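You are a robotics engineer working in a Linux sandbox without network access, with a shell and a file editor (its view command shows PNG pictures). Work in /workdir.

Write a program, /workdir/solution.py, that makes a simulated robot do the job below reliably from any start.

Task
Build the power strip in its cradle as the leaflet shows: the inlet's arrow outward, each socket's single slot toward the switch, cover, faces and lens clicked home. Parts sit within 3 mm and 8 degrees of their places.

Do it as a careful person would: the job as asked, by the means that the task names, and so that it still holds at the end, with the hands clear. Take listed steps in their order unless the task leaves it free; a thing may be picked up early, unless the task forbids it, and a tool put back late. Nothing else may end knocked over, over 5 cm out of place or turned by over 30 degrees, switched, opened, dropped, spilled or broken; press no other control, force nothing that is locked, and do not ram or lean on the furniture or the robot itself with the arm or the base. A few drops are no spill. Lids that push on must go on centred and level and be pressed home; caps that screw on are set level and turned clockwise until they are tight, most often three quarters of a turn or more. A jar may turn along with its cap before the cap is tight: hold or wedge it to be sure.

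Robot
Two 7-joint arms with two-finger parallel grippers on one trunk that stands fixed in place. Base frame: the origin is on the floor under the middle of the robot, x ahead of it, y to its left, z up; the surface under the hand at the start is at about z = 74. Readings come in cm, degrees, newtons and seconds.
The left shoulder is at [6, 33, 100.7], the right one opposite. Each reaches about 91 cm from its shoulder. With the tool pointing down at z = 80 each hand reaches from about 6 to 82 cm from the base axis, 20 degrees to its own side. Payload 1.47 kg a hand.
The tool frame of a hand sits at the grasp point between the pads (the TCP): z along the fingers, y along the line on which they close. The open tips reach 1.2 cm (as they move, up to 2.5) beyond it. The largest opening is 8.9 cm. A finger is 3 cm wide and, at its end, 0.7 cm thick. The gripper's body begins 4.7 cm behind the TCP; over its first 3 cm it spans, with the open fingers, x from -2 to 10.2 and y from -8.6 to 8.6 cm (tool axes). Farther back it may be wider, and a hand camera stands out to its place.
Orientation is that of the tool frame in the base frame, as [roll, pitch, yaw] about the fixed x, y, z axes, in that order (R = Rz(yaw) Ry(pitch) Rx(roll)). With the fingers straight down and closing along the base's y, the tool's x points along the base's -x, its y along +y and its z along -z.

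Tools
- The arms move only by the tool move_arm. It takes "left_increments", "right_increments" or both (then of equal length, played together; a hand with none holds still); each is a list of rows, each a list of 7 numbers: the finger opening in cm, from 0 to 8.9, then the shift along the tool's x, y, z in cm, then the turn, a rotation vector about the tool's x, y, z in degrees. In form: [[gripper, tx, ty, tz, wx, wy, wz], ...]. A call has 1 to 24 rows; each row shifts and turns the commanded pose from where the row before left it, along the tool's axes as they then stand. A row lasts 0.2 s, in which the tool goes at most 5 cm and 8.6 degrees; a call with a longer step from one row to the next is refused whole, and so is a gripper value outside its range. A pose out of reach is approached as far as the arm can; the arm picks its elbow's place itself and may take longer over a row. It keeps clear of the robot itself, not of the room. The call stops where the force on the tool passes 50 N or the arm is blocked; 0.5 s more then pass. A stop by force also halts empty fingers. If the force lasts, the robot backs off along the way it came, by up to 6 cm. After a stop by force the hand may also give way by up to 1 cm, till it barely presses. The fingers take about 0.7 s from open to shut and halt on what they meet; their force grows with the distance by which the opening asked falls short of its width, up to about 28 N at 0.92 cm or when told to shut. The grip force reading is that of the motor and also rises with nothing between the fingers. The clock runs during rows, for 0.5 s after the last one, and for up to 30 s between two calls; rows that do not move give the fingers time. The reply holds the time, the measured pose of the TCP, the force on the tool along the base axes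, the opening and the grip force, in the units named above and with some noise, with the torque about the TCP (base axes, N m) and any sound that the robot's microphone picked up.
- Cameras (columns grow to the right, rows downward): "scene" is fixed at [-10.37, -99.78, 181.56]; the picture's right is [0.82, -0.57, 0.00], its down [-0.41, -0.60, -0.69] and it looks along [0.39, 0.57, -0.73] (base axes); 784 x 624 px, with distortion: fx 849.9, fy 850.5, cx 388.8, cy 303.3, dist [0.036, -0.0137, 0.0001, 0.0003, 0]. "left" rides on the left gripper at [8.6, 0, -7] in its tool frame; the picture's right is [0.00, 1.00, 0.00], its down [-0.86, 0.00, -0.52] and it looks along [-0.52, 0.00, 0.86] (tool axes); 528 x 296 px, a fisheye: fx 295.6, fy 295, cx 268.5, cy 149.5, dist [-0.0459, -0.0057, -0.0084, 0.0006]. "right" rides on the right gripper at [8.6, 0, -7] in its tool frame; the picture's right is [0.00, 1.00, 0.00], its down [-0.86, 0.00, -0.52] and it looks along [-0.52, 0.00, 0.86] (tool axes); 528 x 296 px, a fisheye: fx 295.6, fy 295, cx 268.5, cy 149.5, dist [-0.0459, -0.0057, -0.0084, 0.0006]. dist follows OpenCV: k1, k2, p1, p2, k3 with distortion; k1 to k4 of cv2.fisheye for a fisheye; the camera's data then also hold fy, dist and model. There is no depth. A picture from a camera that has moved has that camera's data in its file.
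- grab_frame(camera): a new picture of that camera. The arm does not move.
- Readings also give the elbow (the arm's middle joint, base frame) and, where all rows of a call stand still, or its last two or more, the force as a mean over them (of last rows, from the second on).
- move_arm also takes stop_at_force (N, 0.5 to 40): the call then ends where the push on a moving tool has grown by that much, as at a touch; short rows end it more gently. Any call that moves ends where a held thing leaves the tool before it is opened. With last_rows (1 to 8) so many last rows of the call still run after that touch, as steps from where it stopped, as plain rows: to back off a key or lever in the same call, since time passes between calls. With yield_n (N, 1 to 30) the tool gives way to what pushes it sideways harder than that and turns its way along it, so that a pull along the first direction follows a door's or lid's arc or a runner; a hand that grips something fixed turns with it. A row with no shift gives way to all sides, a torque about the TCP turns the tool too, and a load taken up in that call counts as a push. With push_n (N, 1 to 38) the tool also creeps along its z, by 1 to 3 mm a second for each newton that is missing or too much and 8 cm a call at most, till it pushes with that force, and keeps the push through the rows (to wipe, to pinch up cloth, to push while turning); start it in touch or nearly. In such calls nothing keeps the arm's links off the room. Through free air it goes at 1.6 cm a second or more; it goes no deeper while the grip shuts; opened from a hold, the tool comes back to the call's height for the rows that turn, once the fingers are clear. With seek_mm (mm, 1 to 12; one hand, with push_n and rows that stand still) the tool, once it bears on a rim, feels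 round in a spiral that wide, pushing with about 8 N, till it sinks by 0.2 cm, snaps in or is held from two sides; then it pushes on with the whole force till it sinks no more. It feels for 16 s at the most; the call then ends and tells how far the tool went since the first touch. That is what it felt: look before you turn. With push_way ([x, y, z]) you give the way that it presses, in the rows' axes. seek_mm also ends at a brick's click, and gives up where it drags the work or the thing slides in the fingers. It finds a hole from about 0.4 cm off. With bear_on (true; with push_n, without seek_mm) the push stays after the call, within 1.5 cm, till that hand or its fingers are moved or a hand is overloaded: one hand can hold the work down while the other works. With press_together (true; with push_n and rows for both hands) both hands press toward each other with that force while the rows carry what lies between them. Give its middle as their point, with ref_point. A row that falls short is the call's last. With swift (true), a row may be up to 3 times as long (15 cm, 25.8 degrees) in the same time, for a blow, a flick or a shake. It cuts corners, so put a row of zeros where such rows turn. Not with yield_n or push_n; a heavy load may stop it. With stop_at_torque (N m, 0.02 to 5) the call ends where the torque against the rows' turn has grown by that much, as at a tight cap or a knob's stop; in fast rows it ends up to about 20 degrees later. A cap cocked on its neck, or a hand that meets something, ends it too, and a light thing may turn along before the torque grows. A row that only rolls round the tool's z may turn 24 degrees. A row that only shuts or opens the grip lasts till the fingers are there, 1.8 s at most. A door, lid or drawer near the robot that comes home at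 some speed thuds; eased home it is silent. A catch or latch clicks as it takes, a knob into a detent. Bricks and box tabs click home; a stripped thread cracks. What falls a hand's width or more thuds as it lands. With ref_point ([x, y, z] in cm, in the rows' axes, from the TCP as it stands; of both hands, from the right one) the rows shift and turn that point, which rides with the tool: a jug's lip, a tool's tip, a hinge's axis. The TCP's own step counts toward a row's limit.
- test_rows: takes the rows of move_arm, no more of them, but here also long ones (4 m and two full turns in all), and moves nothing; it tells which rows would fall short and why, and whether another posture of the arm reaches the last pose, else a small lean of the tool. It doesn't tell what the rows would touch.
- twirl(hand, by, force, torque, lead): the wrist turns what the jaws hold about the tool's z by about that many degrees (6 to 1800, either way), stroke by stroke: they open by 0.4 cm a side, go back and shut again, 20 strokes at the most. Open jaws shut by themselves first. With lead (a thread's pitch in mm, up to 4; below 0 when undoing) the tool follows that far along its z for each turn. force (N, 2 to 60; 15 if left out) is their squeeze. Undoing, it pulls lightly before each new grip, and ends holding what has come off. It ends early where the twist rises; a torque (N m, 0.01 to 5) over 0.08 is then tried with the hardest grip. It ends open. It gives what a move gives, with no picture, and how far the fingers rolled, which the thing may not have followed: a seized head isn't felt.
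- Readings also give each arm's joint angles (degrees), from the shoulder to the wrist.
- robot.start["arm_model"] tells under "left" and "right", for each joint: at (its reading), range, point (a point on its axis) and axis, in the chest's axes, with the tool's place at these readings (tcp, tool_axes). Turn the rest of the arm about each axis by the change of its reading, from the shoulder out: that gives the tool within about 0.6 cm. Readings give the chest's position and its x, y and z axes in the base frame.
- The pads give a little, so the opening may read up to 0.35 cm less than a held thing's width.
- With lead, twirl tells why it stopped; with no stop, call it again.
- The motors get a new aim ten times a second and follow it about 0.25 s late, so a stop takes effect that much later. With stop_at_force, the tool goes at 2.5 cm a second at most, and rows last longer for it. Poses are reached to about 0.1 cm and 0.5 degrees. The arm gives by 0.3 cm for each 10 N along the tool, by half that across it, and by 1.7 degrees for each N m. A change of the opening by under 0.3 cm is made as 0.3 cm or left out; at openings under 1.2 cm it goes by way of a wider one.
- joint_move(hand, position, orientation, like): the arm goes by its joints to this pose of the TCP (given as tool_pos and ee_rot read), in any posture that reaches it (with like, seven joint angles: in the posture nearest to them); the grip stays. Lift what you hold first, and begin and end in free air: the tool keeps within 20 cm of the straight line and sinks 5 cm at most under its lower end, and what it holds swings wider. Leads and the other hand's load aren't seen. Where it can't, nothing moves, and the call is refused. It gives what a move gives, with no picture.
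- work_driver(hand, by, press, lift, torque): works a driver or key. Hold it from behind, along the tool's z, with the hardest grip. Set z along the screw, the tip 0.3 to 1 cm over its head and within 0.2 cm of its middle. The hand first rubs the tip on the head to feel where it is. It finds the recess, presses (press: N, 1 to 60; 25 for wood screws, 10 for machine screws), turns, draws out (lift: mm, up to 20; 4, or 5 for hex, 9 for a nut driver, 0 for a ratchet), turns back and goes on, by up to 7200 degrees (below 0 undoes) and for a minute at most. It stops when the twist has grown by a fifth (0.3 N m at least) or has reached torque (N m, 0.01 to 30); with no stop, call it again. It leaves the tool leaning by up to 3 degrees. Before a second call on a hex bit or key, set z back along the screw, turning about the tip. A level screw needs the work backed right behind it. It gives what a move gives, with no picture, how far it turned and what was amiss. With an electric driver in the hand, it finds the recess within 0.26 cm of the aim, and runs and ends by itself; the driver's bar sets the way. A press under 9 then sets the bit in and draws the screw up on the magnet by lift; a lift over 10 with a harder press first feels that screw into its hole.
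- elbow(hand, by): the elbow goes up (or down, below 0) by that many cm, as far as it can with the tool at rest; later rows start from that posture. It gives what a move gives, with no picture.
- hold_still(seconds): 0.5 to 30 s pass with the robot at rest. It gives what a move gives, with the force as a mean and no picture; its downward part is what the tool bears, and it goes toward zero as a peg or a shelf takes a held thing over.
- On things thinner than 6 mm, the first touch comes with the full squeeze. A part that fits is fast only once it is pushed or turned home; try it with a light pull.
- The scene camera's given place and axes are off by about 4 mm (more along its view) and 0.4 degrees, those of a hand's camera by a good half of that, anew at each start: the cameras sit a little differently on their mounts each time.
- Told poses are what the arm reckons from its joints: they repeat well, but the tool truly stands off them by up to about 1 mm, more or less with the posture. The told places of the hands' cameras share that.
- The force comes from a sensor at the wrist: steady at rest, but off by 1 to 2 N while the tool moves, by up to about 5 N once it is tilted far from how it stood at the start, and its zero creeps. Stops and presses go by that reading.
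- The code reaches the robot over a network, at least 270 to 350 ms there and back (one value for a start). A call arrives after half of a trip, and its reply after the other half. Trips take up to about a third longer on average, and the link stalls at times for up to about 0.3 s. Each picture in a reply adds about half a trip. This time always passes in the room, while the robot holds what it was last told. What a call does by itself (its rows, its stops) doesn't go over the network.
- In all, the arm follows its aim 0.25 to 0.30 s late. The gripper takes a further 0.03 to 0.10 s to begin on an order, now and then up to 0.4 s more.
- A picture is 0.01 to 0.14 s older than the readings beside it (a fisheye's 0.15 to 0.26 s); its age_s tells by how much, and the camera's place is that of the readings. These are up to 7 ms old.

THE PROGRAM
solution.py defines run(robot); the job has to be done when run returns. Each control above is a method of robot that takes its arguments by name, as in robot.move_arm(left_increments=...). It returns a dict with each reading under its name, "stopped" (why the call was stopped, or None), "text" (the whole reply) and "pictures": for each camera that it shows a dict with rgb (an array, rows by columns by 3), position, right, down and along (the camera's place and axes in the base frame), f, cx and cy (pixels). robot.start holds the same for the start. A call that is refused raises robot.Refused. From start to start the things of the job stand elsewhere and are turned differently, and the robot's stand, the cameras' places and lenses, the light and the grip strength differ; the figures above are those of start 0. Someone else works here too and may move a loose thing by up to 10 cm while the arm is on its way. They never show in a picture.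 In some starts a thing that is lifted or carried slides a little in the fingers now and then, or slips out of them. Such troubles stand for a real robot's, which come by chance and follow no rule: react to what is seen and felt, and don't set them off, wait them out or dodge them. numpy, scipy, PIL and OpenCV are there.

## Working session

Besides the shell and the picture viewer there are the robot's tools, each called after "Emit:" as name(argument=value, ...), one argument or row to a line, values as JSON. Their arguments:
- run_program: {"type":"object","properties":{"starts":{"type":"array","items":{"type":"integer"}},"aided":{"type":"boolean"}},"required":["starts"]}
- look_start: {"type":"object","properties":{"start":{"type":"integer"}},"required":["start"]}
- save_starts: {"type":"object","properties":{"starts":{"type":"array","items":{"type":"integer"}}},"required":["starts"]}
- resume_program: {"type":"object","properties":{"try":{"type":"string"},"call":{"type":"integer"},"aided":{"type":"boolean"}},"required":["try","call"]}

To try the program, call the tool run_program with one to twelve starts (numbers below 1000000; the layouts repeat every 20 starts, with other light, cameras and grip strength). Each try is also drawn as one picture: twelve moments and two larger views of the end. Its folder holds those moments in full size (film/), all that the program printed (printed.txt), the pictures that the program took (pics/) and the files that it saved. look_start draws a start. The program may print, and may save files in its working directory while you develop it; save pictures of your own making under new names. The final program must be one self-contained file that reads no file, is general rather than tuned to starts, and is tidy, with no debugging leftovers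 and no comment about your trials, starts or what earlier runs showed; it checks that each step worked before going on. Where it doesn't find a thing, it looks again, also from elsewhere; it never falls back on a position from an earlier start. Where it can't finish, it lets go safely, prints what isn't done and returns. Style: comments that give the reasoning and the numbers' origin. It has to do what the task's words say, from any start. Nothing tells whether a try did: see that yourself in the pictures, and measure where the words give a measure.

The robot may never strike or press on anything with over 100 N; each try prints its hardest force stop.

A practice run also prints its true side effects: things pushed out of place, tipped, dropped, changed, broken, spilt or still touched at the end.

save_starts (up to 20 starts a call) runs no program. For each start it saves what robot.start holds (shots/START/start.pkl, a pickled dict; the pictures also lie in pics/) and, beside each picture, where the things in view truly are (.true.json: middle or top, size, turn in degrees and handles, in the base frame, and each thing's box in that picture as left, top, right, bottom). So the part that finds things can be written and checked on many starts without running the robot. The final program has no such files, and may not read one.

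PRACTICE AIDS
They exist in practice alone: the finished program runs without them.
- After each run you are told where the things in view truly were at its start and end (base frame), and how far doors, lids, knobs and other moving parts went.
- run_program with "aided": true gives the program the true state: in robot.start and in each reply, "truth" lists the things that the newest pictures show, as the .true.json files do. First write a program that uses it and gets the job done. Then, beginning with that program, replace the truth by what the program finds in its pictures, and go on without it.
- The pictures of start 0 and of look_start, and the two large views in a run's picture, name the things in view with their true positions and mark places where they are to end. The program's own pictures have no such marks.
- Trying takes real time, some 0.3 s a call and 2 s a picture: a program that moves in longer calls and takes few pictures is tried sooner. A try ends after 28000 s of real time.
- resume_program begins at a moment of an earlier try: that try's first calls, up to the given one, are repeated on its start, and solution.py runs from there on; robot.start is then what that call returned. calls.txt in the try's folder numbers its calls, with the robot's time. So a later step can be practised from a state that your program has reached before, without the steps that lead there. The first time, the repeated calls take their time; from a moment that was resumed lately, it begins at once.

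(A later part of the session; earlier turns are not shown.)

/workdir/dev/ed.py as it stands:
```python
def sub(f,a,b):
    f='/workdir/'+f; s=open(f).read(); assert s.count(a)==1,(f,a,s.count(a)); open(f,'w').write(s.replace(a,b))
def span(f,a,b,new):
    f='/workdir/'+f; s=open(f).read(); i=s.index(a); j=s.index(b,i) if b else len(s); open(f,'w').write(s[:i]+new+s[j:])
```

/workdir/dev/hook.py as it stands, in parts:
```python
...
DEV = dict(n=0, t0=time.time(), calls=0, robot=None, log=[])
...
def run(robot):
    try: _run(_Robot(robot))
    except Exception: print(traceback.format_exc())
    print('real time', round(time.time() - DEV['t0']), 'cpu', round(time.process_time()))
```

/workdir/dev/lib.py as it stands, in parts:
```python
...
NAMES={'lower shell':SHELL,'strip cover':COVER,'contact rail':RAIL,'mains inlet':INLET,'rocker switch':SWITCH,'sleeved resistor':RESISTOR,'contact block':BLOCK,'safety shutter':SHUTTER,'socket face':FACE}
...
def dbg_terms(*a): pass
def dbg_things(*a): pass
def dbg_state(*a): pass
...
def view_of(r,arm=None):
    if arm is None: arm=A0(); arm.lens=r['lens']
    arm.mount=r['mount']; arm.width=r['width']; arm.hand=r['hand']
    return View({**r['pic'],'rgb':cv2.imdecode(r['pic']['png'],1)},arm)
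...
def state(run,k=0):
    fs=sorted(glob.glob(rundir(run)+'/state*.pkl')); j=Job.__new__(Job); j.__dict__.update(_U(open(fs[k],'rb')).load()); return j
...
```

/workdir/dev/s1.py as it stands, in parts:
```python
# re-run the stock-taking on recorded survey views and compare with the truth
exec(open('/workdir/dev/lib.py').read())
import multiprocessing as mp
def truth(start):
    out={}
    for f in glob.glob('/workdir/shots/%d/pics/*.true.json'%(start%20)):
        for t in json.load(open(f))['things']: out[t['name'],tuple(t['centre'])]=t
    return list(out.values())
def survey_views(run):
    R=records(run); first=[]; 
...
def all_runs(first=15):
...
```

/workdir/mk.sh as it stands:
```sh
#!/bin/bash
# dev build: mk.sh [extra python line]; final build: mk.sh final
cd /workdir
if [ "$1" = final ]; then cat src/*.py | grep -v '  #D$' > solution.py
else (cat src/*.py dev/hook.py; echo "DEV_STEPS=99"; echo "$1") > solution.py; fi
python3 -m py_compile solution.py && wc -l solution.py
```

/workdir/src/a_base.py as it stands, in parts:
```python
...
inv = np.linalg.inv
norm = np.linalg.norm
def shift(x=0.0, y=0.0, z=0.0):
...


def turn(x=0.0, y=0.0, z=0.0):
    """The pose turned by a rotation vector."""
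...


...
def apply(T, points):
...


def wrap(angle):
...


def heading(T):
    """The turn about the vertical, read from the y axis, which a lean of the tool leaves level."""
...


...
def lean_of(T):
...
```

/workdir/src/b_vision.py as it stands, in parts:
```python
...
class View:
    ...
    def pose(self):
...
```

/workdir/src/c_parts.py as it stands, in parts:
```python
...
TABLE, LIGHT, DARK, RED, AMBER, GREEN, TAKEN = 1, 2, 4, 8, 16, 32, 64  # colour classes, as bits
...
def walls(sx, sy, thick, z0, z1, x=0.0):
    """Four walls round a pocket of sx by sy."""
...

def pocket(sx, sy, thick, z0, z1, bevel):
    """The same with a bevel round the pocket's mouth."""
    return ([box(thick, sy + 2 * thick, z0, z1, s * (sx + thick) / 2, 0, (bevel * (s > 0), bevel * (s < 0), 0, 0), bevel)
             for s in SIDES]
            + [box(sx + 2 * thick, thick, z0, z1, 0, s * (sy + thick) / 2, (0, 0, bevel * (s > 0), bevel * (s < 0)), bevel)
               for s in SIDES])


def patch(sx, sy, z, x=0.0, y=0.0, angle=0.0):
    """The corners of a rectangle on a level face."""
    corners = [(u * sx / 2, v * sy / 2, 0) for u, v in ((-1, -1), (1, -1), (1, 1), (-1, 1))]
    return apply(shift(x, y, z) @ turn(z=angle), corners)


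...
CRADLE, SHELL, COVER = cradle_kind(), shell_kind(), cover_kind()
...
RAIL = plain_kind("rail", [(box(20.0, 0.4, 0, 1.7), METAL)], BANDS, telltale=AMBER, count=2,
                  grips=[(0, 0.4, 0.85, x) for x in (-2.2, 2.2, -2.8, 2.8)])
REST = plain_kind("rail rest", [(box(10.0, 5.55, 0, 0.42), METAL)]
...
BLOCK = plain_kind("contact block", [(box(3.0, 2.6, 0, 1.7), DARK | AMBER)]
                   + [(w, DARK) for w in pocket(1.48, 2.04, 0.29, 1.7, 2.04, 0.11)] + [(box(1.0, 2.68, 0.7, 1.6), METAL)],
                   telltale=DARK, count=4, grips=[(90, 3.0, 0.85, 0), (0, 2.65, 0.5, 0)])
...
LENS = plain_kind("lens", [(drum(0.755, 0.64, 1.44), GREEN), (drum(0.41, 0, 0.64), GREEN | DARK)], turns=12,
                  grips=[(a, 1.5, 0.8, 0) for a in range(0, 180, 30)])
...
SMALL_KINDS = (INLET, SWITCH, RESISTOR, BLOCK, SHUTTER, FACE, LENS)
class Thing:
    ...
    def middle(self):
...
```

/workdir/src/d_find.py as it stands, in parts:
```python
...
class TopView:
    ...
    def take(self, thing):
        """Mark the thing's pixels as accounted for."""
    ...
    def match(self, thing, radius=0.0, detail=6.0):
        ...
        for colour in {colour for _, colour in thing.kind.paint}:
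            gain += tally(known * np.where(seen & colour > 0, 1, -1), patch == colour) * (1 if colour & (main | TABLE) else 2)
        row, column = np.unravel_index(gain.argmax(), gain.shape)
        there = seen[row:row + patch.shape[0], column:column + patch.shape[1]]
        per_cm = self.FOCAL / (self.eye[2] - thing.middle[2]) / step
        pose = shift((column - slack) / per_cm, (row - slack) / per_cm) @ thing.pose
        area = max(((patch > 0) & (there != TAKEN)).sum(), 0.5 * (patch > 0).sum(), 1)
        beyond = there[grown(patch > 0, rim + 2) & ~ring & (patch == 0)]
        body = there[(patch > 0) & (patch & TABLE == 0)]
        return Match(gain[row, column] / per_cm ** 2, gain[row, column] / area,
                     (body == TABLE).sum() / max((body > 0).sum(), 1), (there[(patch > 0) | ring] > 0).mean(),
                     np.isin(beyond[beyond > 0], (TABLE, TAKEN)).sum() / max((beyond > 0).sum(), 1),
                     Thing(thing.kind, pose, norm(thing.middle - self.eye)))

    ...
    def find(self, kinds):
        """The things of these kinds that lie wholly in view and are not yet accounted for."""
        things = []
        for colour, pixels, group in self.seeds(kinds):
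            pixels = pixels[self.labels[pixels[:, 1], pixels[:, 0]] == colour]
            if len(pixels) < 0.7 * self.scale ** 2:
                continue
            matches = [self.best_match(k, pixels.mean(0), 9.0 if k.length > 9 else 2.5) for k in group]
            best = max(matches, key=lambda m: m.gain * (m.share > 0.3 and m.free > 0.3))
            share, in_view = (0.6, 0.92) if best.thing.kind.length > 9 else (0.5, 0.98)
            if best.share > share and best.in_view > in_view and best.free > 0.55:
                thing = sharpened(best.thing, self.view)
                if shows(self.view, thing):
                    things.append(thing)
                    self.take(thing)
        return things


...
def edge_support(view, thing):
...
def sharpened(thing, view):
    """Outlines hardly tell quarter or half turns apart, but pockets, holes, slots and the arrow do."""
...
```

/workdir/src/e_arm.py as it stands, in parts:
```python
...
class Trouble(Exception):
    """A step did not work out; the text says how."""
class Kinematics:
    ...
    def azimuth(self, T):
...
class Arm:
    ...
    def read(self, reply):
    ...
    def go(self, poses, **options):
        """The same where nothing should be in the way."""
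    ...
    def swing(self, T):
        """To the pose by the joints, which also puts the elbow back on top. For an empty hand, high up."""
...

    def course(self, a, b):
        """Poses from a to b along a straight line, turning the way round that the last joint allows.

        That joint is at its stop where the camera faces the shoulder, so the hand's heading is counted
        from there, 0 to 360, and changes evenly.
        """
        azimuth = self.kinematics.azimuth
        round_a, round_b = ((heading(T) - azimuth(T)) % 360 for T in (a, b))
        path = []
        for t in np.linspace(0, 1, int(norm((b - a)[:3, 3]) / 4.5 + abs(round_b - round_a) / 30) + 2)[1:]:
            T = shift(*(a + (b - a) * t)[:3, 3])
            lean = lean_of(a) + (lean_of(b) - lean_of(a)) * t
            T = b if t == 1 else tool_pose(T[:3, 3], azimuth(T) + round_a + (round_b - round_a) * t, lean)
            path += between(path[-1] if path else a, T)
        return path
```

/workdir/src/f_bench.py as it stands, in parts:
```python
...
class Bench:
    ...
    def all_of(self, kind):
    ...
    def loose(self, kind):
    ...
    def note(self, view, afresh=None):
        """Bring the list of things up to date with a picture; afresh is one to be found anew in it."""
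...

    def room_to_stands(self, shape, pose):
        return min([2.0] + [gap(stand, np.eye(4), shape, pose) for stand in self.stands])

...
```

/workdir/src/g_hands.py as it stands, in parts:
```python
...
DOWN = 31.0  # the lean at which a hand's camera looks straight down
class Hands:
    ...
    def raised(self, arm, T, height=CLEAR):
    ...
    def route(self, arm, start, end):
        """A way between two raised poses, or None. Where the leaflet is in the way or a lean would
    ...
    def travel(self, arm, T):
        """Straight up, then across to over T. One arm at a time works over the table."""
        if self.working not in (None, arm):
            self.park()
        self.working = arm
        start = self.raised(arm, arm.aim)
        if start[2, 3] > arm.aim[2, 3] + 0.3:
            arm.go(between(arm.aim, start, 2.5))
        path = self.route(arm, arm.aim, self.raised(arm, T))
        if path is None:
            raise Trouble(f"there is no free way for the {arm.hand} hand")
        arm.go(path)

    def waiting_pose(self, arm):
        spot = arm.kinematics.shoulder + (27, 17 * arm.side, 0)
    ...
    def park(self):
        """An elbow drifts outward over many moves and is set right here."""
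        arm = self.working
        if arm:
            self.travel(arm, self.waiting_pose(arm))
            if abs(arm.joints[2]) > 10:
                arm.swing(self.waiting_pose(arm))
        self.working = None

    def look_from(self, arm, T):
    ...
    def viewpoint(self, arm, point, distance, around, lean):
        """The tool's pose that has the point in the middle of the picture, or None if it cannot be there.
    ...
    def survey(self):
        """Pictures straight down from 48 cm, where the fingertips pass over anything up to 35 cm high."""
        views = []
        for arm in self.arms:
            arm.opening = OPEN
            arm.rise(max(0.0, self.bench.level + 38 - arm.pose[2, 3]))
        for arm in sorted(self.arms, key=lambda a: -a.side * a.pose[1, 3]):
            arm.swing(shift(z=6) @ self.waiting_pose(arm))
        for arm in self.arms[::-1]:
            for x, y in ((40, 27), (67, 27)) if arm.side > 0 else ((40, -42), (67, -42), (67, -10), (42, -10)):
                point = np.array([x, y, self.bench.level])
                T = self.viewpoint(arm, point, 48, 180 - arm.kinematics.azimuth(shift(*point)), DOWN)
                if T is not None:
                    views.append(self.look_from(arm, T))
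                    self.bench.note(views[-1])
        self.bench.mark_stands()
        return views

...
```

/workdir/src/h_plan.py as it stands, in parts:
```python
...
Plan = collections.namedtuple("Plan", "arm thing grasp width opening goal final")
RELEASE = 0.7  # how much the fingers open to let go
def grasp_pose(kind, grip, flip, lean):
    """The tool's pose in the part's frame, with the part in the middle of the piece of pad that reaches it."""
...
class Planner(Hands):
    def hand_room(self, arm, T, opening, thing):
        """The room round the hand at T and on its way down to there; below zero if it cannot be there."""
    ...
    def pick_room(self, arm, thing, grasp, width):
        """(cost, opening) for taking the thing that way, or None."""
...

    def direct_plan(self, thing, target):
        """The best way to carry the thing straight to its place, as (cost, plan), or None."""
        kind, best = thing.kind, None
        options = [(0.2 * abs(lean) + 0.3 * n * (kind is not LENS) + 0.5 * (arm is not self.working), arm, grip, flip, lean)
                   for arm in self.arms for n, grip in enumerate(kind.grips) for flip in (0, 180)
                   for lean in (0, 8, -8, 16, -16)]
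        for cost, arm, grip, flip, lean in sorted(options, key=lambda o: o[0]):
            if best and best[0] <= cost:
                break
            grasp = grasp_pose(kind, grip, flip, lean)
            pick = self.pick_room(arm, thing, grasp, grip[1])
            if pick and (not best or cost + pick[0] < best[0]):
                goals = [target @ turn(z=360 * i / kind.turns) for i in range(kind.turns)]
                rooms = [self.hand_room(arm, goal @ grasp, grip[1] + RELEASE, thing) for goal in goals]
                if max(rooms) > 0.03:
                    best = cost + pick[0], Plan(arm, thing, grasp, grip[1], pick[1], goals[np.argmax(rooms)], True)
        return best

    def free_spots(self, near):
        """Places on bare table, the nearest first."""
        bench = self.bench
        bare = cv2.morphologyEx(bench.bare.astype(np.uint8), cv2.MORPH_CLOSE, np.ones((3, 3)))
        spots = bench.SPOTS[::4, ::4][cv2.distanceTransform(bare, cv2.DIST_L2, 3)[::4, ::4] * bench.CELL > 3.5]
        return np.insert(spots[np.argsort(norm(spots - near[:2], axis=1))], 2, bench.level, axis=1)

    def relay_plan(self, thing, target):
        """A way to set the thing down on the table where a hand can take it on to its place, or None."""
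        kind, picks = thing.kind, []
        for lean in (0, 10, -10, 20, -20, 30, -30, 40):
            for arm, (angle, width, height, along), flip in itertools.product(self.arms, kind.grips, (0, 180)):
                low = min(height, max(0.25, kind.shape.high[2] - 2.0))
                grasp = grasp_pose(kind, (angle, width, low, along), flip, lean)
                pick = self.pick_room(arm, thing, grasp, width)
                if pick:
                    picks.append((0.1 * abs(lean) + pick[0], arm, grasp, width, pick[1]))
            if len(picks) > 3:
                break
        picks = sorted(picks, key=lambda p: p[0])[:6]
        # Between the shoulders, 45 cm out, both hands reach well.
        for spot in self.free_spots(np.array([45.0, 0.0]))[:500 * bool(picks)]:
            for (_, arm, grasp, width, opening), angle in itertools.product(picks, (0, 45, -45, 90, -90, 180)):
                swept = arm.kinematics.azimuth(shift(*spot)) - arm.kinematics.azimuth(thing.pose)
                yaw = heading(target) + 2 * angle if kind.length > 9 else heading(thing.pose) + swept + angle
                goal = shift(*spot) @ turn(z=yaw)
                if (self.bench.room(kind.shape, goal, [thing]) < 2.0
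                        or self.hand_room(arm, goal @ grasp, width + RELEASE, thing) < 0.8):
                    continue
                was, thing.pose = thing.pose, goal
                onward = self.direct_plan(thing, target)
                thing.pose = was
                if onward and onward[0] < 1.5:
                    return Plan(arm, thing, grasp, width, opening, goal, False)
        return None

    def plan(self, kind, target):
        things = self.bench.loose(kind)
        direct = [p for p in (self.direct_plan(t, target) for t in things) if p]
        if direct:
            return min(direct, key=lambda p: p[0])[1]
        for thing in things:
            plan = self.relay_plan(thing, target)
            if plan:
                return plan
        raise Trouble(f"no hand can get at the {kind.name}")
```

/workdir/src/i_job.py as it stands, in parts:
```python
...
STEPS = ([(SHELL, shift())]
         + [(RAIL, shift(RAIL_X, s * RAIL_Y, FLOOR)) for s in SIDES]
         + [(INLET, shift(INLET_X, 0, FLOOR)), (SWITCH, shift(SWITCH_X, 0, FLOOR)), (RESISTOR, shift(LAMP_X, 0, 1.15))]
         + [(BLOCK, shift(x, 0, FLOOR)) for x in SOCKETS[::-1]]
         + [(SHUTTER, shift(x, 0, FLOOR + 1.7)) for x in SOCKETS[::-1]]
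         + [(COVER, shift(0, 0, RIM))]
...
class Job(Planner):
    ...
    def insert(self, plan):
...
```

```bash
cd /workdir && python3 - <<'E'
exec(open('dev/ed.py').read())
f='src/d_find.py'
span(f,"            share, in_view = (0.6, 0.92)","        return things\n","""            long = best.thing.kind.length > 9
            if best.share > (0.6 if long else 0.3) and best.in_view > (0.92 if long else 0.98) and best.free > 0.55:
                thing = sharpened(best.thing, self.view)
                edges = edge_support(self.view, thing)
                dbg_find(self.view, thing, best, edges)  #D
                # True finds score 0.55 to 0.9; the leaflet's pictures of the parts reach 0.45.
                if len(edges) > 12 and edges.mean() > max(0.53 if long else 0.4, 1.0 - best.share):
                    things.append(thing)
                    self.take(thing)
""")
sub(f,"(there[(patch > 0) | ring] > 0).mean(),","(there[outline] > 0).sum() / max(outline.sum(), 1),")
sub(f,"        body = there[(patch > 0) & (patch & TABLE == 0)]\n","        body, outline = there[(patch > 0) & (patch & TABLE == 0)], (patch > 0) | ring\n")
open('dev/lib.py','a').write("def dbg_find(*a): pass\n")
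sub('dev/hook.py',"def dbg_things(","def dbg_find(*a): pass\ndef dbg_things(")
E
cat > /tmp/q.py <<'E'
__name__='x'
exec(open('/workdir/dev/s1.py').read())
def dbg_find(view,t,m,e):
    tr=min(TR,key=lambda u:norm(t.middle-u['centre'])); d=norm(t.middle-tr['centre'])
    good=d<1 and NAMES.get(tr['name']) is t.kind
    if t.kind.length<9 and (not good or m.share<.55 or e.mean()<.55): print('   ',t.kind.name,t.middle[:2].round(1),np.array(m[:-1]),'sup %.2f n %d'%(e.mean(),len(e)),round(t.seen_from),'OK' if good else (tr['name'],round(d,1)))
def dbg(*a):
    if a[0]=='gone': print('   ',*a)
for run in [(15,0),(16,3),(16,1),(16,2)]:
    first,second=survey_views(run); b=Bench(74.); print(run); TR=truth(run[1])
    for r in second: b.note(view_of(r))
E
python3 /tmp/q.py 2>&1 | cut -c1-150; python3 dev/s1.py 15
```

```text
(15, 0)
    contact block [45.4 -4.7] [8.53 0.68 0.16 1.   1.  ] sup 0.53 n 370 57 OK
    contact block [42.6 17.3] [6.15 0.65 0.17 1.   1.  ] sup 0.41 n 296 48 OK
    lens [ 65.9 -36.2] [3.04 0.7  0.01 1.   0.98] sup 0.81 n 55 83 ('socket face', np.float64(8.7))
    resistor [68.1 30. ] [1.2  0.53 0.   1.   1.  ] sup 0.92 n 56 48 OK
    socket face [ 48.1 -66.5] [19.95  0.91  0.04  1.    1.  ] sup 0.76 n 288 53 ('contact rail', np.float64(16.1))
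    socket face [ 55.1 -38. ] [19.59  0.93  0.02  1.    1.  ] sup 0.82 n 276 49 ('contact rail', np.float64(12.5))
    socket face [ 43.8 -57.5] [20.61  0.98  0.01  1.    1.  ] sup 0.82 n 276 50 ('contact rail', np.float64(14.6))
    lens [ 65.9 -36.2] [1.71 0.8  0.   1.   1.  ] sup 0.90 n 29 47 ('socket face', np.float64(8.7))
(16, 3)
    socket face [ 58.5 -33.6] [18.81  0.71  0.11  1.    1.  ] sup 0.67 n 294 79 ('contact rail', np.float64(25.6))
    contact block [28.9 22.1] [7.26 0.74 0.13 1.   1.  ] sup 0.46 n 317 49 OK
    contact block [52.9 24.6] [6.69 0.66 0.17 1.   1.  ] sup 0.36 n 317 49 OK
    contact block [46.9 18. ] [6.32 0.64 0.17 1.   1.  ] sup 0.32 n 317 49 OK
    inlet [61.6 -2.2] [2.8  0.43 0.01 1.   0.94] sup 0.38 n 232 56 ('strip cover', np.float64(5.5))
    contact block [68.6 28.8] [5.77 0.67 0.16 1.   1.  ] sup 0.50 n 295 48 OK
    lens [ 38.3 -36.4] [1.37 0.33 0.   1.   0.95] sup 0.82 n 55 84 ('socket face', np.float64(13.1))
    socket face [ 58.5 -33.3] [20.24  0.95  0.02  1.    1.  ] sup 0.80 n 288 52 ('contact rail', np.float64(25.8))
    socket face [ 46.2 -47.5] [18.91  0.93  0.02  1.    1.  ] sup 0.85 n 236 48 ('contact rail', np.float64(7.2))
    socket face [ 34.3 -30.4] [18.93  0.93  0.01  1.    1.  ] sup 0.82 n 234 49 ('lower shell', np.float64(8.8))
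    contact block [ 47.6 -56.1] [1.8  0.35 0.   1.   1.  ] sup 0.34 n 352 50 ('contact rail', np.float64(5.0))
    shutter [29.2 10.6] [2.82 0.5  0.03 1.   0.91] sup 0.52 n 136 72 OK
    lens [ 38.1 -36.7] [1.57 0.71 0.   1.   1.  ] sup 0.97 n 29 48 ('socket face', np.float64(12.8))
    contact block [60.3 -2.8] [2.6  0.55 0.03 1.   0.9 ] sup 0.29 n 317 48 ('strip cover', np.float64(4.3))
    contact block [60.3 -2.6] [2.6  0.51 0.   1.   0.89] sup 0.28 n 317 48 ('strip cover', np.float64(4.5))
    contact block [59.9  3.4] [2.4  0.47 0.   1.   0.91] sup 0.21 n 330 49 ('safety shutter', np.float64(9.1))
    contact block [62.3 -2.5] [2.33 0.41 0.03 1.   0.6 ] sup 0.32 n 369 52 ('strip cover', np.float64(5.7))
    contact block [62.3 -1. ] [2.56 0.45 0.01 1.   0.56] sup 0.30 n 370 52 ('strip cover', np.float64(6.9))
(16, 1)
    socket face [ 62.  -32.4] [17.9   0.66  0.14  1.    1.  ] sup 0.63 n 316 79 ('socket face', np.float64(12.8))
    contact block [34.1 22.6] [7.54 0.82 0.09 1.   1.  ] sup 0.54 n 317 47 OK
    contact block [40.6 20.7] [5.84 0.65 0.18 1.   1.  ] sup 0.48 n 316 47 OK
    lens [ 51.8 -23.2] [2.23 0.68 0.   1.   1.  ] sup 0.87 n 52 70 ('contact rail', np.float64(11.0))
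    resistor [29.4 40.8] [0.93 0.39 0.   1.   0.97] sup 0.79 n 62 50 OK
    contact block [64.2 29.8] [6.69 0.77 0.1  1.   1.  ] sup 0.53 n 316 47 OK
    socket face [ 62.  -32.3] [18.65  0.85  0.07  1.    1.  ] sup 0.74 n 288 53 ('socket face', np.float64(12.8))
    socket face [ 36.1 -41.2] [17.72  0.89  0.04  1.    1.  ] sup 0.92 n 234 48 ('contact rail', np.float64(10.4))
    socket face [ 44.  -46.7] [19.14  0.95  0.01  1.    1.  ] sup 0.89 n 236 48 ('socket face', np.float64(10.2))
    inlet [29.  2.] [5.49 0.37 0.2  1.   1.  ] sup 0.75 n 232 65 OK
    lens [ 51.7 -23. ] [1.32 0.75 0.   1.   1.  ] sup 0.67 n 42 52 ('contact rail', np.float64(11.1))
(16, 2)
    socket face [ 68.2 -33.2] [18.42  0.7   0.1   1.    1.  ] sup 0.75 n 320 82 ('contact rail', np.float64(12.0))
    contact block [40.8 15.2] [7.32 0.76 0.11 1.   1.  ] sup 0.54 n 317 49 OK
    contact block [46.6 18.1] [6.95 0.71 0.15 1.   1.  ] sup 0.48 n 317 49 OK
    lens [ 61.6 -34.8] [2.2  0.54 0.01 1.   0.89] sup 0.87 n 54 81 ('contact rail', np.float64(6.0))
    resistor [60.4 26.4] [0.92 0.38 0.   1.   0.97] sup 0.83 n 61 52 OK
    contact block [66.  13.9] [6.94 0.68 0.16 1.   1.  ] sup 0.43 n 317 49 OK
    socket face [ 60.5 -50.6] [18.27  0.85  0.06  1.    1.  ] sup 0.82 n 288 52 ('contact rail', np.float64(7.6))
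    socket face [ 41.1 -41. ] [17.35  0.88  0.04  1.    1.  ] sup 0.96 n 200 47 ('socket face', np.float64(8.5))
    lens [ 61.5 -34.7] [2.12 0.79 0.   1.   1.  ] sup 0.71 n 41 52 ('contact rail', np.float64(6.0))
    socket face [ 68.2 -33.1] [18.72  0.92  0.03  1.    1.  ] sup 0.90 n 270 48 ('contact rail', np.float64(12.0))
    contact block [66.3 -2.8] [1.6  0.35 0.01 1.   0.93] sup 0.29 n 316 48 ('strip cover', np.float64(8.4))
    contact block [66.3 -2.9] [1.49 0.33 0.   1.   0.94] sup 0.29 n 316 48 ('strip cover', np.float64(8.4))
(15, 0) 9s stands 1: []
(15, 0) 7s stands 1: []
(16, 1) 8s stands 1: []
(16, 1) 6s stands 1: []
(16, 2) 6s stands 1: ['switch x0 []', 'shutter x3 [array([54., 25.]), array([80., 23.]), array([77., 15.])]', 'miss switch [31.2, -9.0]', 'miss shutter [31.4, 5.0]']
(16, 2) 5s stands 1: ['switch x0 []', 'shutter x3 [array([53., 25.]), array([80., 23.]), array([77., 15.])]', 'miss switch [31.2, -9.0]', 'miss shutter [31.4, 5.0]']
(16, 3) 13s stands 1: ['shell x0 []', 'miss shell [26.0, -27.6]']
(16, 3) 9s stands 1: ['shell x0 []', 'resistor x0 []', 'miss shell [26.0, -27.6]', 'miss resistor [28.5, 2.5]', 'yaw shutter -18']
```

```bash
cd /workdir && python3 - <<'E'
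exec(open('dev/ed.py').read())
f='src/c_parts.py'
span(f,"def pocket(","def patch(","")
sub(f,"pocket(1.48, 2.04, 0.29, 1.7, 2.04, 0.11)","walls(1.68, 2.22, 0.2, 1.7, 2.04)")
sub(f,"(0, 0.4, 0.85, x) for x in (-2.2, 2.2, -2.8, 2.8)","(0, 0.4, 0.95, x) for x in (-2.2, 2.2, -2.8, 2.8)")
sub('src/d_find.py',"max(0.53 if long else 0.4, 1.0 - best.share)","max(0.53 if long else 0.35, 1.0 - best.share)")
f='src/g_hands.py'
span(f,"        for arm in self.arms[::-1]:\n            for x, y in","                if T is not None:\n                    views","""        for arm in self.arms[::-1]:
            # The fingers hide the near third of a picture, so one covers 32 cm along x and 80 along y.
            for x, y in ([(x, 27) for x in (27, 47, 67)] if arm.side > 0 else
                         [(x, -42) for x in (27, 47, 67)] + [(x, -10) for x in (67, 47, 27)]):
                point = np.array([x, y, self.bench.level])
                around = 180 - arm.kinematics.azimuth(shift(*point))
                T = self.viewpoint(arm, point, 48, around, DOWN if x > 30 else 15)
""")
sub(f,"""        arm.go(path)
""","""        arm.go(path)
        arm.lift_elbow()
""")
sub(f,"""        \"\"\"An elbow drifts outward over many moves and is set right here.\"\"\"
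        arm = self.working
        if arm:
            self.travel(arm, self.waiting_pose(arm))
            if abs(arm.joints[2]) > 10:
                arm.swing(self.waiting_pose(arm))
        self.working = None
""","""        if self.working:
            self.travel(self.working, self.waiting_pose(self.working))
        self.working = None
""")
f='src/e_arm.py'
sub(f,"    def course(",'''    def lift_elbow(self):
        """The elbow drifts sideways as the hand turns; on top it is clear of the table and the other arm."""
        if abs(self.joints[2]) > 35:
            self.read(self.robot.elbow(hand=self.hand, by=40.0))
            dbg("elbow", self.joints, (self.pose - self.aim)[:3, 3], self.reply["stopped"])  #D

    def course(''')
f='src/h_plan.py'
span(f,"    def direct_plan(","    def free_spots(",'''    def endings(self, kind, target):
        """The grasps with which the part can be put in its place: (cost, arm, grasp, width, goal), cheapest first."""
        found = []
        for leans in ((0,), (8, -8), (16, -16)):
            for arm, (n, grip), flip, lean in itertools.product(self.arms, enumerate(kind.grips), (0, 180), leans):
                grasp = grasp_pose(kind, grip, flip, lean)
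                goals = [target @ turn(z=360 * i / kind.turns) for i in range(kind.turns)]
                goals = [g for g in goals if self.hand_room(arm, g @ grasp, grip[1] + RELEASE, None) > 0.03]
                if goals:
                    # The more the camera faces away from the shoulder, the freer the wrist.
                    goal = max(goals, key=lambda g: abs(wrap(heading(g @ grasp) - arm.kinematics.azimuth(g))))
                    cost = 0.2 * abs(lean) + 0.3 * n * (kind is not LENS) + 0.5 * (arm is not self.working)
                    found.append((cost, arm, grasp, grip[1], goal))
        return sorted(found, key=lambda ending: ending[0])

    def direct_plan(self, thing, endings, limit=np.inf):
        """The best way to carry the thing straight to its place, as (cost, plan), or None."""
        best = None
        for cost, arm, grasp, width, goal in endings:
            pick = cost < limit and self.pick_room(arm, thing, grasp, width)
            if pick and cost + pick[0] < limit:
                limit = cost + pick[0]
                best = limit, Plan(arm, thing, grasp, width, pick[1], goal, True)
        return best

''')
sub(f,"def relay_plan(self, thing, target):","def relay_plan(self, thing, endings):")
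sub(f,"""        for spot in self.free_spots(np.array([45.0, 0.0]))[:500 * bool(picks)]:
            for (_, arm, grasp, width, opening), angle in itertools.product(picks, (0, 45, -45, 90, -90, 180)):
                swept = arm.kinematics.azimuth(shift(*spot)) - arm.kinematics.azimuth(thing.pose)
                yaw = heading(target) + 2 * angle if kind.length > 9 else heading(thing.pose) + swept + angle
""","""        for spot in self.free_spots(np.array([45.0, 0.0]), kind)[:40 * bool(picks)]:
            for (_, arm, grasp, width, opening), angle in itertools.product(picks, (0, 45, -45, 90, -90, 180)):
                swept = arm.kinematics.azimuth(shift(*spot)) - arm.kinematics.azimuth(thing.pose)
                yaw = heading(thing.pose) + angle + swept * (kind.length < 9)
""")
sub(f,"""                if (self.bench.room(kind.shape, goal, [thing]) < 2.0
""","""                if (not self.bench.clear_for(thing, goal)
""")
sub(f,"""                onward = self.direct_plan(thing, target)
                thing.pose = was
                if onward and onward[0] < 1.5:
""","""                onward = self.direct_plan(thing, endings, endings[0][0] + 1.3)
                thing.pose = was
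                if onward:
""")
span(f,"    def free_spots(","    def relay_plan(",'''    def free_spots(self, near, kind):
        """Places on bare table, 4 cm apart, the nearest first."""
        room = cv2.distanceTransform(self.bench.table(), cv2.DIST_L2, 3) * Bench.CELL
        spots = Bench.SPOTS[::8, ::8][room[::8, ::8] > 3.5 + (kind.length > 9)]
        return np.insert(spots[np.argsort(norm(spots - near[:2], axis=1))], 2, self.bench.level, axis=1)

''')
span(f,"        things = self.bench.loose(kind)\n","        raise Trouble(f\"no hand","""        things, endings = self.bench.loose(kind), self.endings(kind, target)
        direct = [p for p in (self.direct_plan(t, endings) for t in things) if p]
        if direct:
            return min(direct, key=lambda p: p[0])[1]
        for thing in things if endings else ():
            plan = self.relay_plan(thing, endings)
            if plan:
                return plan
""")
f='src/f_bench.py'
sub(f,"    def room_to_stands(",'''    def table(self):
        """The map of bare table, without the specks in it."""
        return cv2.morphologyEx(self.bare.astype(np.uint8), cv2.MORPH_CLOSE, np.ones((3, 3)))

    def clear_for(self, thing, pose):
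        """Whether the thing would lie wholly on bare table there, 2 cm from all else."""
        cells = ((apply(pose, thing.kind.shape.points)[:, :2] - self.SPOTS[0, 0]) / self.CELL).round().astype(int)
        return (((cells >= 0) & (cells < self.bare.shape)).all() and self.table()[tuple(cells.T)].all()
                and self.room(thing.kind.shape, pose, [thing]) >= 2.0)

    def room_to_stands(''')
f='dev/hook.py'
sub(f,"def dbg(*a):","_print = print\ndef print(*a, flush=True):\n    with open('log.txt', 'a') as f: _print(*a, file=f)\ndef dbg(*a):")
sub(f,"    print('real time', round(time.time() - DEV['t0']), 'cpu', round(time.process_time()))","    _print('real', round(time.time() - DEV['t0']), 'cpu', round(time.process_time()), 'steps', DEV['job'].done, [l.strip()[:70] for l in open('log.txt') if 'TROUBLE' in l or 'Not done' in l or 'Error' in l][:6])")
E
cat > dev/p1.py <<'E'
# plan through all the steps offline from a run's first state
__name__='x'
exec(open('/workdir/dev/s1.py').read())
def dbg(*a): pass
def through(run):
    j=state(run); out=[]; t00=time.process_time()
    for k in (SHELL,COVER,RAIL)+SMALL_KINDS:
        tr=[t for t in truth(run[1]) if NAMES.get(t['name']) is k]
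        if len(tr)==k.count:
            for t in j.bench.all_of(k): j.bench.things.remove(t)
            j.bench.things+=[Thing(k,shift(*t['centre'][:2],t['foot_top_z'][0])@turn(z=t['yaw'])) for t in tr]
    for kind,place in STEPS:
        for _ in range(3):
            t0=time.process_time()
            try: p=j.plan(kind,j.strip@place)
            except Trouble as e:
                out.append('!!%s(%.0fs)'%(e,time.process_time()-t0)); t=Thing(kind,j.strip@place); t.loose=False; j.bench.things.append(t); j.bench.things=[u for u in j.bench.things if u not in j.bench.loose(kind)[:1]]; break
            arm=p.arm; arm.opening=p.opening; arm.load=None; A=p.thing.pose@p.grasp; B=p.goal@p.grasp
            s=arm.aim if j.working is arm else j.waiting_pose(arm); j.working=arm
            r1=j.route(arm,j.raised(arm,s),j.raised(arm,A)); arm.load=p.thing,inv(p.grasp); arm.width=p.width
            r2=j.route(arm,j.raised(arm,A),j.raised(arm,B)); arm.load=None; arm.aim=j.raised(arm,B); r3=j.route(arm,arm.aim,j.waiting_pose(arm))
            dt=time.process_time()-t0; l=lean_of(p.grasp)
            out.append('%s:%s%s%s%s%s'%(kind.name.split()[-1][:3],arm.hand[0],'%+d'%round(l) if abs(l)>1 else '','' if p.final else '*','' if r1 and r2 and r3 else '!!route%d%d%d'%(bool(r1),bool(r2),bool(r3)),'(%.0fs)'%dt if dt>4 else ''))
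            p.thing.pose=p.goal
            if p.final: p.thing.loose=False; break
    return '%s %.0fs '%(run,time.process_time()-t00)+' '.join(out)
if len(sys.argv)>1:
    import concurrent.futures as cf
    __name__='__main__'; through.__module__='__main__'
    cv2.setNumThreads(1)
    with mp.Pool(2) as p:
        for s in p.imap(through,all_runs(int(sys.argv[1]))): print(s,flush=True)
E
export OMP_NUM_THREADS=1 OPENBLAS_NUM_THREADS=1; timeout 500 python3 dev/p1.py 15
```

```text
(15, 0) 9s she:r rai:r rai:r inl:l swi:l res:l blo:r blo:r blo:r blo:r+10* blo:r shu:r shu:l+16 shu:l shu:l cov:r fac:r fac:r fac:r fac:r len:r
(16, 1) 8s she:r rai:r rai:r inl:r swi:l res:l blo:l blo:l blo:l blo:l shu:l shu:l shu:l shu:l cov:l fac:r fac:r fac:r fac:r len:r
(16, 2) 8s she:r rai:r rai:r inl:r swi:r res:l blo:r blo:r blo:l blo:l shu:r shu:l+8 shu:l-8 shu:l+16 cov:r fac:r fac:r fac:r fac:r len:r
(16, 3) 8s she:l rai:r rai:r inl:r swi:r res:r blo:r blo:r blo:l blo:l shu:l shu:l shu:l shu:l cov:l fac:r fac:r fac:r fac:r len:r
```

```bash
cd /workdir && ./mk.sh
```

```text
1599 solution.py
```

Emit:
run_program(
  starts=[1,2,3,4,5,6],
)

```text
start 1: the program ran to its end; ended at 860 s after 429 calls; force stops 0; side effects: none; picture: runs/017_start1/film.png
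truly, at the start (base frame, cm): lower shell middle [36.4, -7.9, 74.9], turned -85.0 degrees; contact rail middle [44.1, -31.0, 75.2], turned 2.0 degrees; contact rail middle [44.3, -34.8, 75.2], turned 2.0 degrees; mains inlet middle [28.9, 1.9, 75.5], turned 2.0 degrees; rocker switch middle [58.2, 24.8, 76.2], turned -121.0 degrees; sleeved resistor middle [29.4, 40.7, 74.5], turned 41.0 degrees; contact block middle [34.1, 22.4, 75.0], turned 169.0 degrees; safety shutter middle [29.2, 20.1, 74.6], turned -179.0 degrees; contact block middle [60.6, 36.6, 75.0], turned 26.0 degrees; safety shutter middle [37.6, 32.3, 74.6], turned -66.0 degrees; contact block middle [64.1, 29.8, 75.0], turned -28.0 degrees; safety shutter middle [38.9, 42.3, 74.6], turned 113.0 degrees; contact block middle [40.5, 20.6, 75.0], turned -63.0 degrees; safety shutter middle [46.8, 20.3, 74.6], turned -148.0 degrees; strip cover middle [57.1, -1.5, 75.5], turned 92.0 degrees; socket face middle [52.0, -40.3, 74.7], turned -113.0 degrees
truly, at the end (base frame, cm): lower shell middle [46.8, -3.4, 75.7], turned -90.0 degrees; contact rail middle [48.7, -8.4, 75.9], turned -90.0 degrees; contact rail middle [45.0, -8.4, 75.9], turned -90.0 degrees; rocker switch middle [46.9, 6.8, 77.3], turned -90.0 degrees; sleeved resistor middle [46.8, 3.4, 76.4], turned 90.0 degrees; contact block middle [46.9, -11.2, 76.1], turned -90.0 degrees; safety shutter middle [46.9, -0.8, 77.5], turned -91.0 degrees; contact block middle [46.9, -0.8, 76.1], turned 90.0 degrees; safety shutter middle [46.9, -11.3, 77.5], turned -90.0 degrees; contact block middle [46.8, -6.0, 76.1], turned -90.0 degrees; safety shutter middle [46.9, -16.4, 77.5], turned 91.0 degrees; contact block middle [46.9, -16.4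, 76.1], turned -90.0 degrees; safety shutter middle [46.9, -6.0, 77.5], turned -90.0 degrees; strip cover middle [46.8, -3.4, 77.5], turned -90.0 degrees; socket face middle [46.8, -6.0, 79.1], turned -90.0 degrees; socket face middle [46.8, -16.4, 79.1], turned -90.0 degrees
real 939 cpu 54 steps 20 ['TROUBLE the socket face is not between the fingers']

start 2: the program ran to its end; ended at 1272 s after 608 calls; force stops 0; side effects: none; picture: runs/017_start2/film.png
truly, at the start (base frame, cm): lower shell middle [39.1, -7.8, 74.9], turned -98.0 degrees; contact rail middle [58.1, -39.6, 75.2], turned 0.0 degrees; contact rail middle [58.1, -43.4, 75.2], turned 0.0 degrees; mains inlet middle [55.2, 16.8, 75.5], turned 118.0 degrees; rocker switch middle [31.2, -9.0, 76.2], turned 176.0 degrees; sleeved resistor middle [60.3, 26.5, 74.5], turned -128.0 degrees; contact block middle [44.7, 28.0, 75.0], turned 40.0 degrees; safety shutter middle [31.4, 5.0, 74.6], turned 110.0 degrees; contact block middle [65.9, 13.9, 75.0], turned 44.0 degrees; safety shutter middle [76.9, 14.9, 74.6], turned 32.0 degrees; contact block middle [40.7, 15.2, 75.0], turned 75.0 degrees; safety shutter middle [53.4, 25.0, 74.6], turned -41.0 degrees; contact block middle [46.6, 18.0, 75.0], turned 171.0 degrees; safety shutter middle [79.7, 22.9, 74.6], turned -152.0 degrees; strip cover middle [63.8, -10.9, 75.5], turned -96.0 degrees; socket face middle [33.8, -36.5, 74.7], turned 110.0 degrees
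truly, at the end (base frame, cm): lower shell middle [51.8, -13.4, 75.7], turned -90.0 degrees; contact rail middle [53.8, -18.4, 75.9], turned -90.0 degrees; contact rail middle [49.9, -18.5, 75.9], turned -90.0 degrees; mains inlet middle [51.9, 0.7, 76.6], turned -90.0 degrees; rocker switch middle [51.9, -3.2, 77.3], turned 90.0 degrees; sleeved resistor middle [51.8, -6.6, 76.4], turned -90.0 degrees; contact block middle [51.9, -16.1, 76.1], turned 90.0 degrees; contact block middle [51.8, -10.9, 76.1], turned 90.0 degrees; safety shutter middle [51.9, -16.1, 77.5], turned -90.0 degrees; contact block middle [51.9, -21.2, 76.1], turned -90.0 degrees; safety shutter middle [51.8, -21.2, 77.5], turned -90.0 degrees; contact block middle [51.9, -26.5, 76.1], turned -90.0 degrees; safety shutter middle [51.9, -10.9, 77.5], turned -89.0 degrees; strip cover middle [51.8, -13.4, 77.5], turned -90.0 degrees; socket face middle [51.8, -26.4, 79.1], turned -90.0 degrees; socket face middle [51.8, -10.8, 79.1], turned -90.0 degrees
real 1247 cpu 79 steps 20 ['TROUBLE no switch was found', 'TROUBLE no switch was found']

start 3: the program ran to its end; ended at 382 s after 166 calls; force stops 0; side effects: none; picture: runs/017_start3/film.png
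truly, at the start (base frame, cm): lower shell middle [26.0, -27.6, 74.9], turned -87.0 degrees; contact rail middle [43.1, -54.0, 75.2], turned -8.0 degrees; contact rail middle [42.6, -57.8, 75.2], turned -8.0 degrees; mains inlet middle [33.8, -3.4, 75.5], turned 162.0 degrees; rocker switch middle [24.5, 29.6, 76.2], turned 13.0 degrees; sleeved resistor middle [28.5, 2.5, 74.5], turned -120.0 degrees; contact block middle [46.6, 17.9, 75.0], turned 179.0 degrees; safety shutter middle [52.5, 8.7, 74.6], turned -156.0 degrees; contact block middle [68.3, 28.6, 75.0], turned 105.0 degrees; safety shutter middle [37.5, 21.6, 74.6], turned 12.0 degrees; contact block middle [28.7, 22.1, 75.0], turned 59.0 degrees; safety shutter middle [64.8, 16.3, 74.6], turned 15.0 degrees; contact block middle [52.7, 24.6, 75.0], turned 128.0 degrees; safety shutter middle [29.3, 10.5, 74.6], turned -177.0 degrees; strip cover middle [58.2, -6.5, 75.5], turned -89.0 degrees; socket face middle [31.9, -47.9, 74.7], turned 100.0 degrees
truly, at the end (base frame, cm): lower shell middle [26.0, -27.6, 74.9], turned -87.0 degrees; contact rail middle [43.1, -54.0, 75.2], turned -8.0 degrees; contact rail middle [42.6, -57.8, 75.2], turned -8.0 degrees; mains inlet middle [33.8, -3.4, 75.5], turned 162.0 degrees; rocker switch middle [24.5, 29.6, 76.2], turned 13.0 degrees; sleeved resistor middle [28.5, 2.5, 74.5], turned -120.0 degrees; contact block middle [46.6, 17.9, 75.0], turned 179.0 degrees; safety shutter middle [52.5, 8.7, 74.6], turned -156.0 degrees; contact block middle [68.3, 28.6, 75.0], turned 105.0 degrees; safety shutter middle [37.5, 21.6, 74.6], turned 12.0 degrees; contact block middle [28.7, 22.1, 75.0], turned 59.0 degrees; safety shutter middle [64.8, 16.3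, 74.6], turned 15.0 degrees; contact block middle [52.7, 24.6, 75.0], turned 128.0 degrees; safety shutter middle [29.3, 10.5, 74.6], turned -177.0 degrees; strip cover middle [58.2, -6.5, 75.5], turned -89.0 degrees; socket face middle [31.9, -47.9, 74.7], turned 100.0 degrees
real 353 cpu 76 steps 0 ['TROUBLE no shell was found', 'Not done: the left hand was stopped: the arm fell short']

start 4: the program ran to its end; ended at 777 s after 408 calls; force stops 0; side effects: none; picture: runs/017_start4/film.png
truly, at the start (base frame, cm): lower shell middle [33.7, -12.0, 74.9], turned -88.0 degrees; contact rail middle [44.7, -50.5, 75.2], turned -10.0 degrees; contact rail middle [44.1, -54.3, 75.2], turned -10.0 degrees; mains inlet middle [32.0, 23.1, 75.5], turned 177.0 degrees; rocker switch middle [50.9, 23.2, 76.2], turned 38.0 degrees; sleeved resistor middle [41.9, 38.3, 74.5], turned 53.0 degrees; contact block middle [63.0, 26.0, 75.0], turned 22.0 degrees; safety shutter middle [36.9, 20.2, 74.6], turned 49.0 degrees; contact block middle [55.8, 12.1, 75.0], turned 19.0 degrees; safety shutter middle [56.7, 31.5, 74.6], turned -103.0 degrees; contact block middle [31.6, 29.9, 75.0], turned -39.0 degrees; safety shutter middle [69.7, 30.5, 74.6], turned 101.0 degrees; contact block middle [34.7, 13.1, 75.0], turned 91.0 degrees; safety shutter middle [41.7, 19.6, 74.6], turned 77.0 degrees; strip cover middle [60.3, -15.2, 75.5], turned 86.0 degrees; socket face middle [57.0, -60.4, 74.7], turned 15.0 degrees
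truly, at the end (base frame, cm): lower shell middle [46.8, -13.5, 75.7], turned -90.0 degrees; contact rail middle [45.0, -18.4, 75.9], turned 90.0 degrees; contact rail middle [48.8, -18.4, 75.9], turned 90.0 degrees; mains inlet middle [46.9, 0.8, 76.6], turned -90.0 degrees; rocker switch middle [46.9, -3.3, 77.3], turned 90.0 degrees; sleeved resistor middle [46.9, -6.7, 76.4], turned 90.0 degrees; contact block middle [46.9, -16.1, 76.1], turned 90.0 degrees; safety shutter middle [36.9, 20.2, 74.6], turned 49.0 degrees; contact block middle [46.9, -21.3, 76.1], turned 90.0 degrees; safety shutter middle [56.7, 31.5, 74.6], turned -103.0 degrees; contact block middle [46.8, -26.5, 76.1], turned -90.0 degrees; safety shutter middle [69.7, 30.5, 74.6], turned 101.0 degrees; contact block middle [36.9, -9.0, 75.3], turned 172.0 degrees; safety shutter middle [41.7, 19.6, 74.6], turned 77.0 degrees; strip cover middle [60.3, -15.2, 75.5], turned 86.0 degrees; socket face middle [57.0, -60.4, 74.7], turned 15.0 degrees
real 763 cpu 54 steps 9 ['TROUBLE the right hand was stopped: stopped in row 8 (right hand): the', 'TROUBLE the left hand was stopped: stopped in row 1 (left hand): the h', 'TROUBLE no contact block was found', 'TROUBLE no contact block was found', 'Not done: no contact block was found']

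start 5: the program ran to its end; ended at 891 s after 418 calls; force stops 1, the hardest at 50 N; side effects: none; picture: runs/017_start5/film.png
truly, at the start (base frame, cm): lower shell middle [29.8, -7.1, 74.9], turned -92.0 degrees; contact rail middle [42.9, -41.6, 75.2], turned -12.0 degrees; contact rail middle [42.1, -45.3, 75.2], turned -12.0 degrees; mains inlet middle [55.7, 46.2, 75.5], turned 153.0 degrees; rocker switch middle [35.7, 43.0, 76.2], turned -104.0 degrees; sleeved resistor middle [46.9, 26.0, 74.5], turned -167.0 degrees; contact block middle [23.1, 4.5, 75.0], turned 110.0 degrees; safety shutter middle [35.4, 21.5, 74.6], turned 95.0 degrees; contact block middle [38.4, 26.4, 75.0], turned -4.0 degrees; safety shutter middle [41.4, 20.3, 74.6], turned -33.0 degrees; contact block middle [52.1, 28.6, 75.0], turned -11.0 degrees; safety shutter middle [28.3, 27.6, 74.6], turned 120.0 degrees; contact block middle [29.8, 33.9, 75.0], turned -109.0 degrees; safety shutter middle [47.9, 34.7, 74.6], turned 169.0 degrees; strip cover middle [56.1, -4.3, 75.5], turned 103.0 degrees; socket face middle [30.6, -54.2, 74.7], turned -179.0 degrees
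truly, at the end (base frame, cm): lower shell middle [41.8, -3.5, 75.7], turned -90.0 degrees; rocker switch middle [41.9, 6.7, 77.3], turned -90.0 degrees; strip cover middle [41.8, -3.5, 77.5], turned -90.0 degrees; socket face middle [41.8, -6.1, 79.1], turned -90.0 degrees; socket face middle [41.8, -16.5, 79.1], turned -90.0 degrees; socket face middle [41.8, -11.3, 79.1], turned -90.0 degrees; socket face middle [41.9, -0.9, 79.1], turned -90.0 degrees; lamp lens middle [41.9, 3.3, 79.2], turned -67.0 degrees; rail stand middle [42.5, -43.4, 74.5], turned -102.0 degrees
real 927 cpu 55 steps 20 ['TROUBLE the inlet is not between the fingers']

start 6: the program ran to its end; ended at 315 s after 155 calls; force stops 0; side effects: none; picture: runs/017_start6/film.png
truly, at the start (base frame, cm): lower shell middle [49.8, -8.0, 74.9], turned -90.0 degrees; contact rail middle [58.8, -41.0, 75.2], turned 0.0 degrees; contact rail middle [58.8, -44.8, 75.2], turned 0.0 degrees; mains inlet middle [55.2, 20.8, 75.5], turned 43.0 degrees; rocker switch middle [59.4, 35.8, 76.2], turned 142.0 degrees; sleeved resistor middle [85.9, 44.4, 74.5], turned 166.0 degrees; contact block middle [73.6, 13.7, 75.0], turned -157.0 degrees; safety shutter middle [80.2, 34.5, 74.6], turned 78.0 degrees; contact block middle [44.3, 38.3, 75.0], turned 154.0 degrees; safety shutter middle [66.6, 22.0, 74.6], turned -75.0 degrees; contact block middle [57.5, 45.6, 75.0], turned 148.0 degrees; safety shutter middle [74.4, 24.5, 74.6], turned -11.0 degrees; contact block middle [79.0, 10.3, 75.0], turned 105.0 degrees; safety shutter middle [70.1, 30.6, 74.6], turned -158.0 degrees; strip cover middle [73.9, -9.5, 75.5], turned 88.0 degrees; socket face middle [46.8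, -29.1, 74.7], turned 89.0 degrees
truly, at the end (base frame, cm): lower shell middle [61.8, -3.4, 75.7], turned -90.0 degrees; contact rail middle [63.8, -8.4, 75.9], turned -90.0 degrees; contact rail middle [60.0, -8.4, 75.9], turned -90.0 degrees; mains inlet middle [61.9, 10.7, 76.6], turned -90.0 degrees; rocker switch middle [61.9, 6.7, 77.3], turned 90.0 degrees; sleeved resistor middle [85.9, 44.4, 74.5], turned 166.0 degrees; contact block middle [73.6, 13.7, 75.0], turned -157.0 degrees; safety shutter middle [80.2, 34.5, 74.6], turned 78.0 degrees; contact block middle [44.3, 38.3, 75.0], turned 154.0 degrees; safety shutter middle [66.6, 22.0, 74.6], turned -75.0 degrees; contact block middle [57.5, 45.6, 75.0], turned 148.0 degrees; safety shutter middle [74.4, 24.5, 74.6], turned -11.0 degrees; contact block middle [79.0, 10.3, 75.0], turned 105.0 degrees; safety shutter middle [70.1, 30.6, 74.6], turned -158.0 degrees; strip cover middle [73.9, -9.5, 75.5], turned 88.0 degrees; socket face middle [46.8, -29.1, 74.7], turned 89.0 degrees
real 304 cpu 28 steps 5 ['TROUBLE no hand can get at the resistor', 'TROUBLE no hand can get at the resistor', 'TROUBLE no hand can get at the resistor', 'Not done: the left hand was stopped: the arm fell short']
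```

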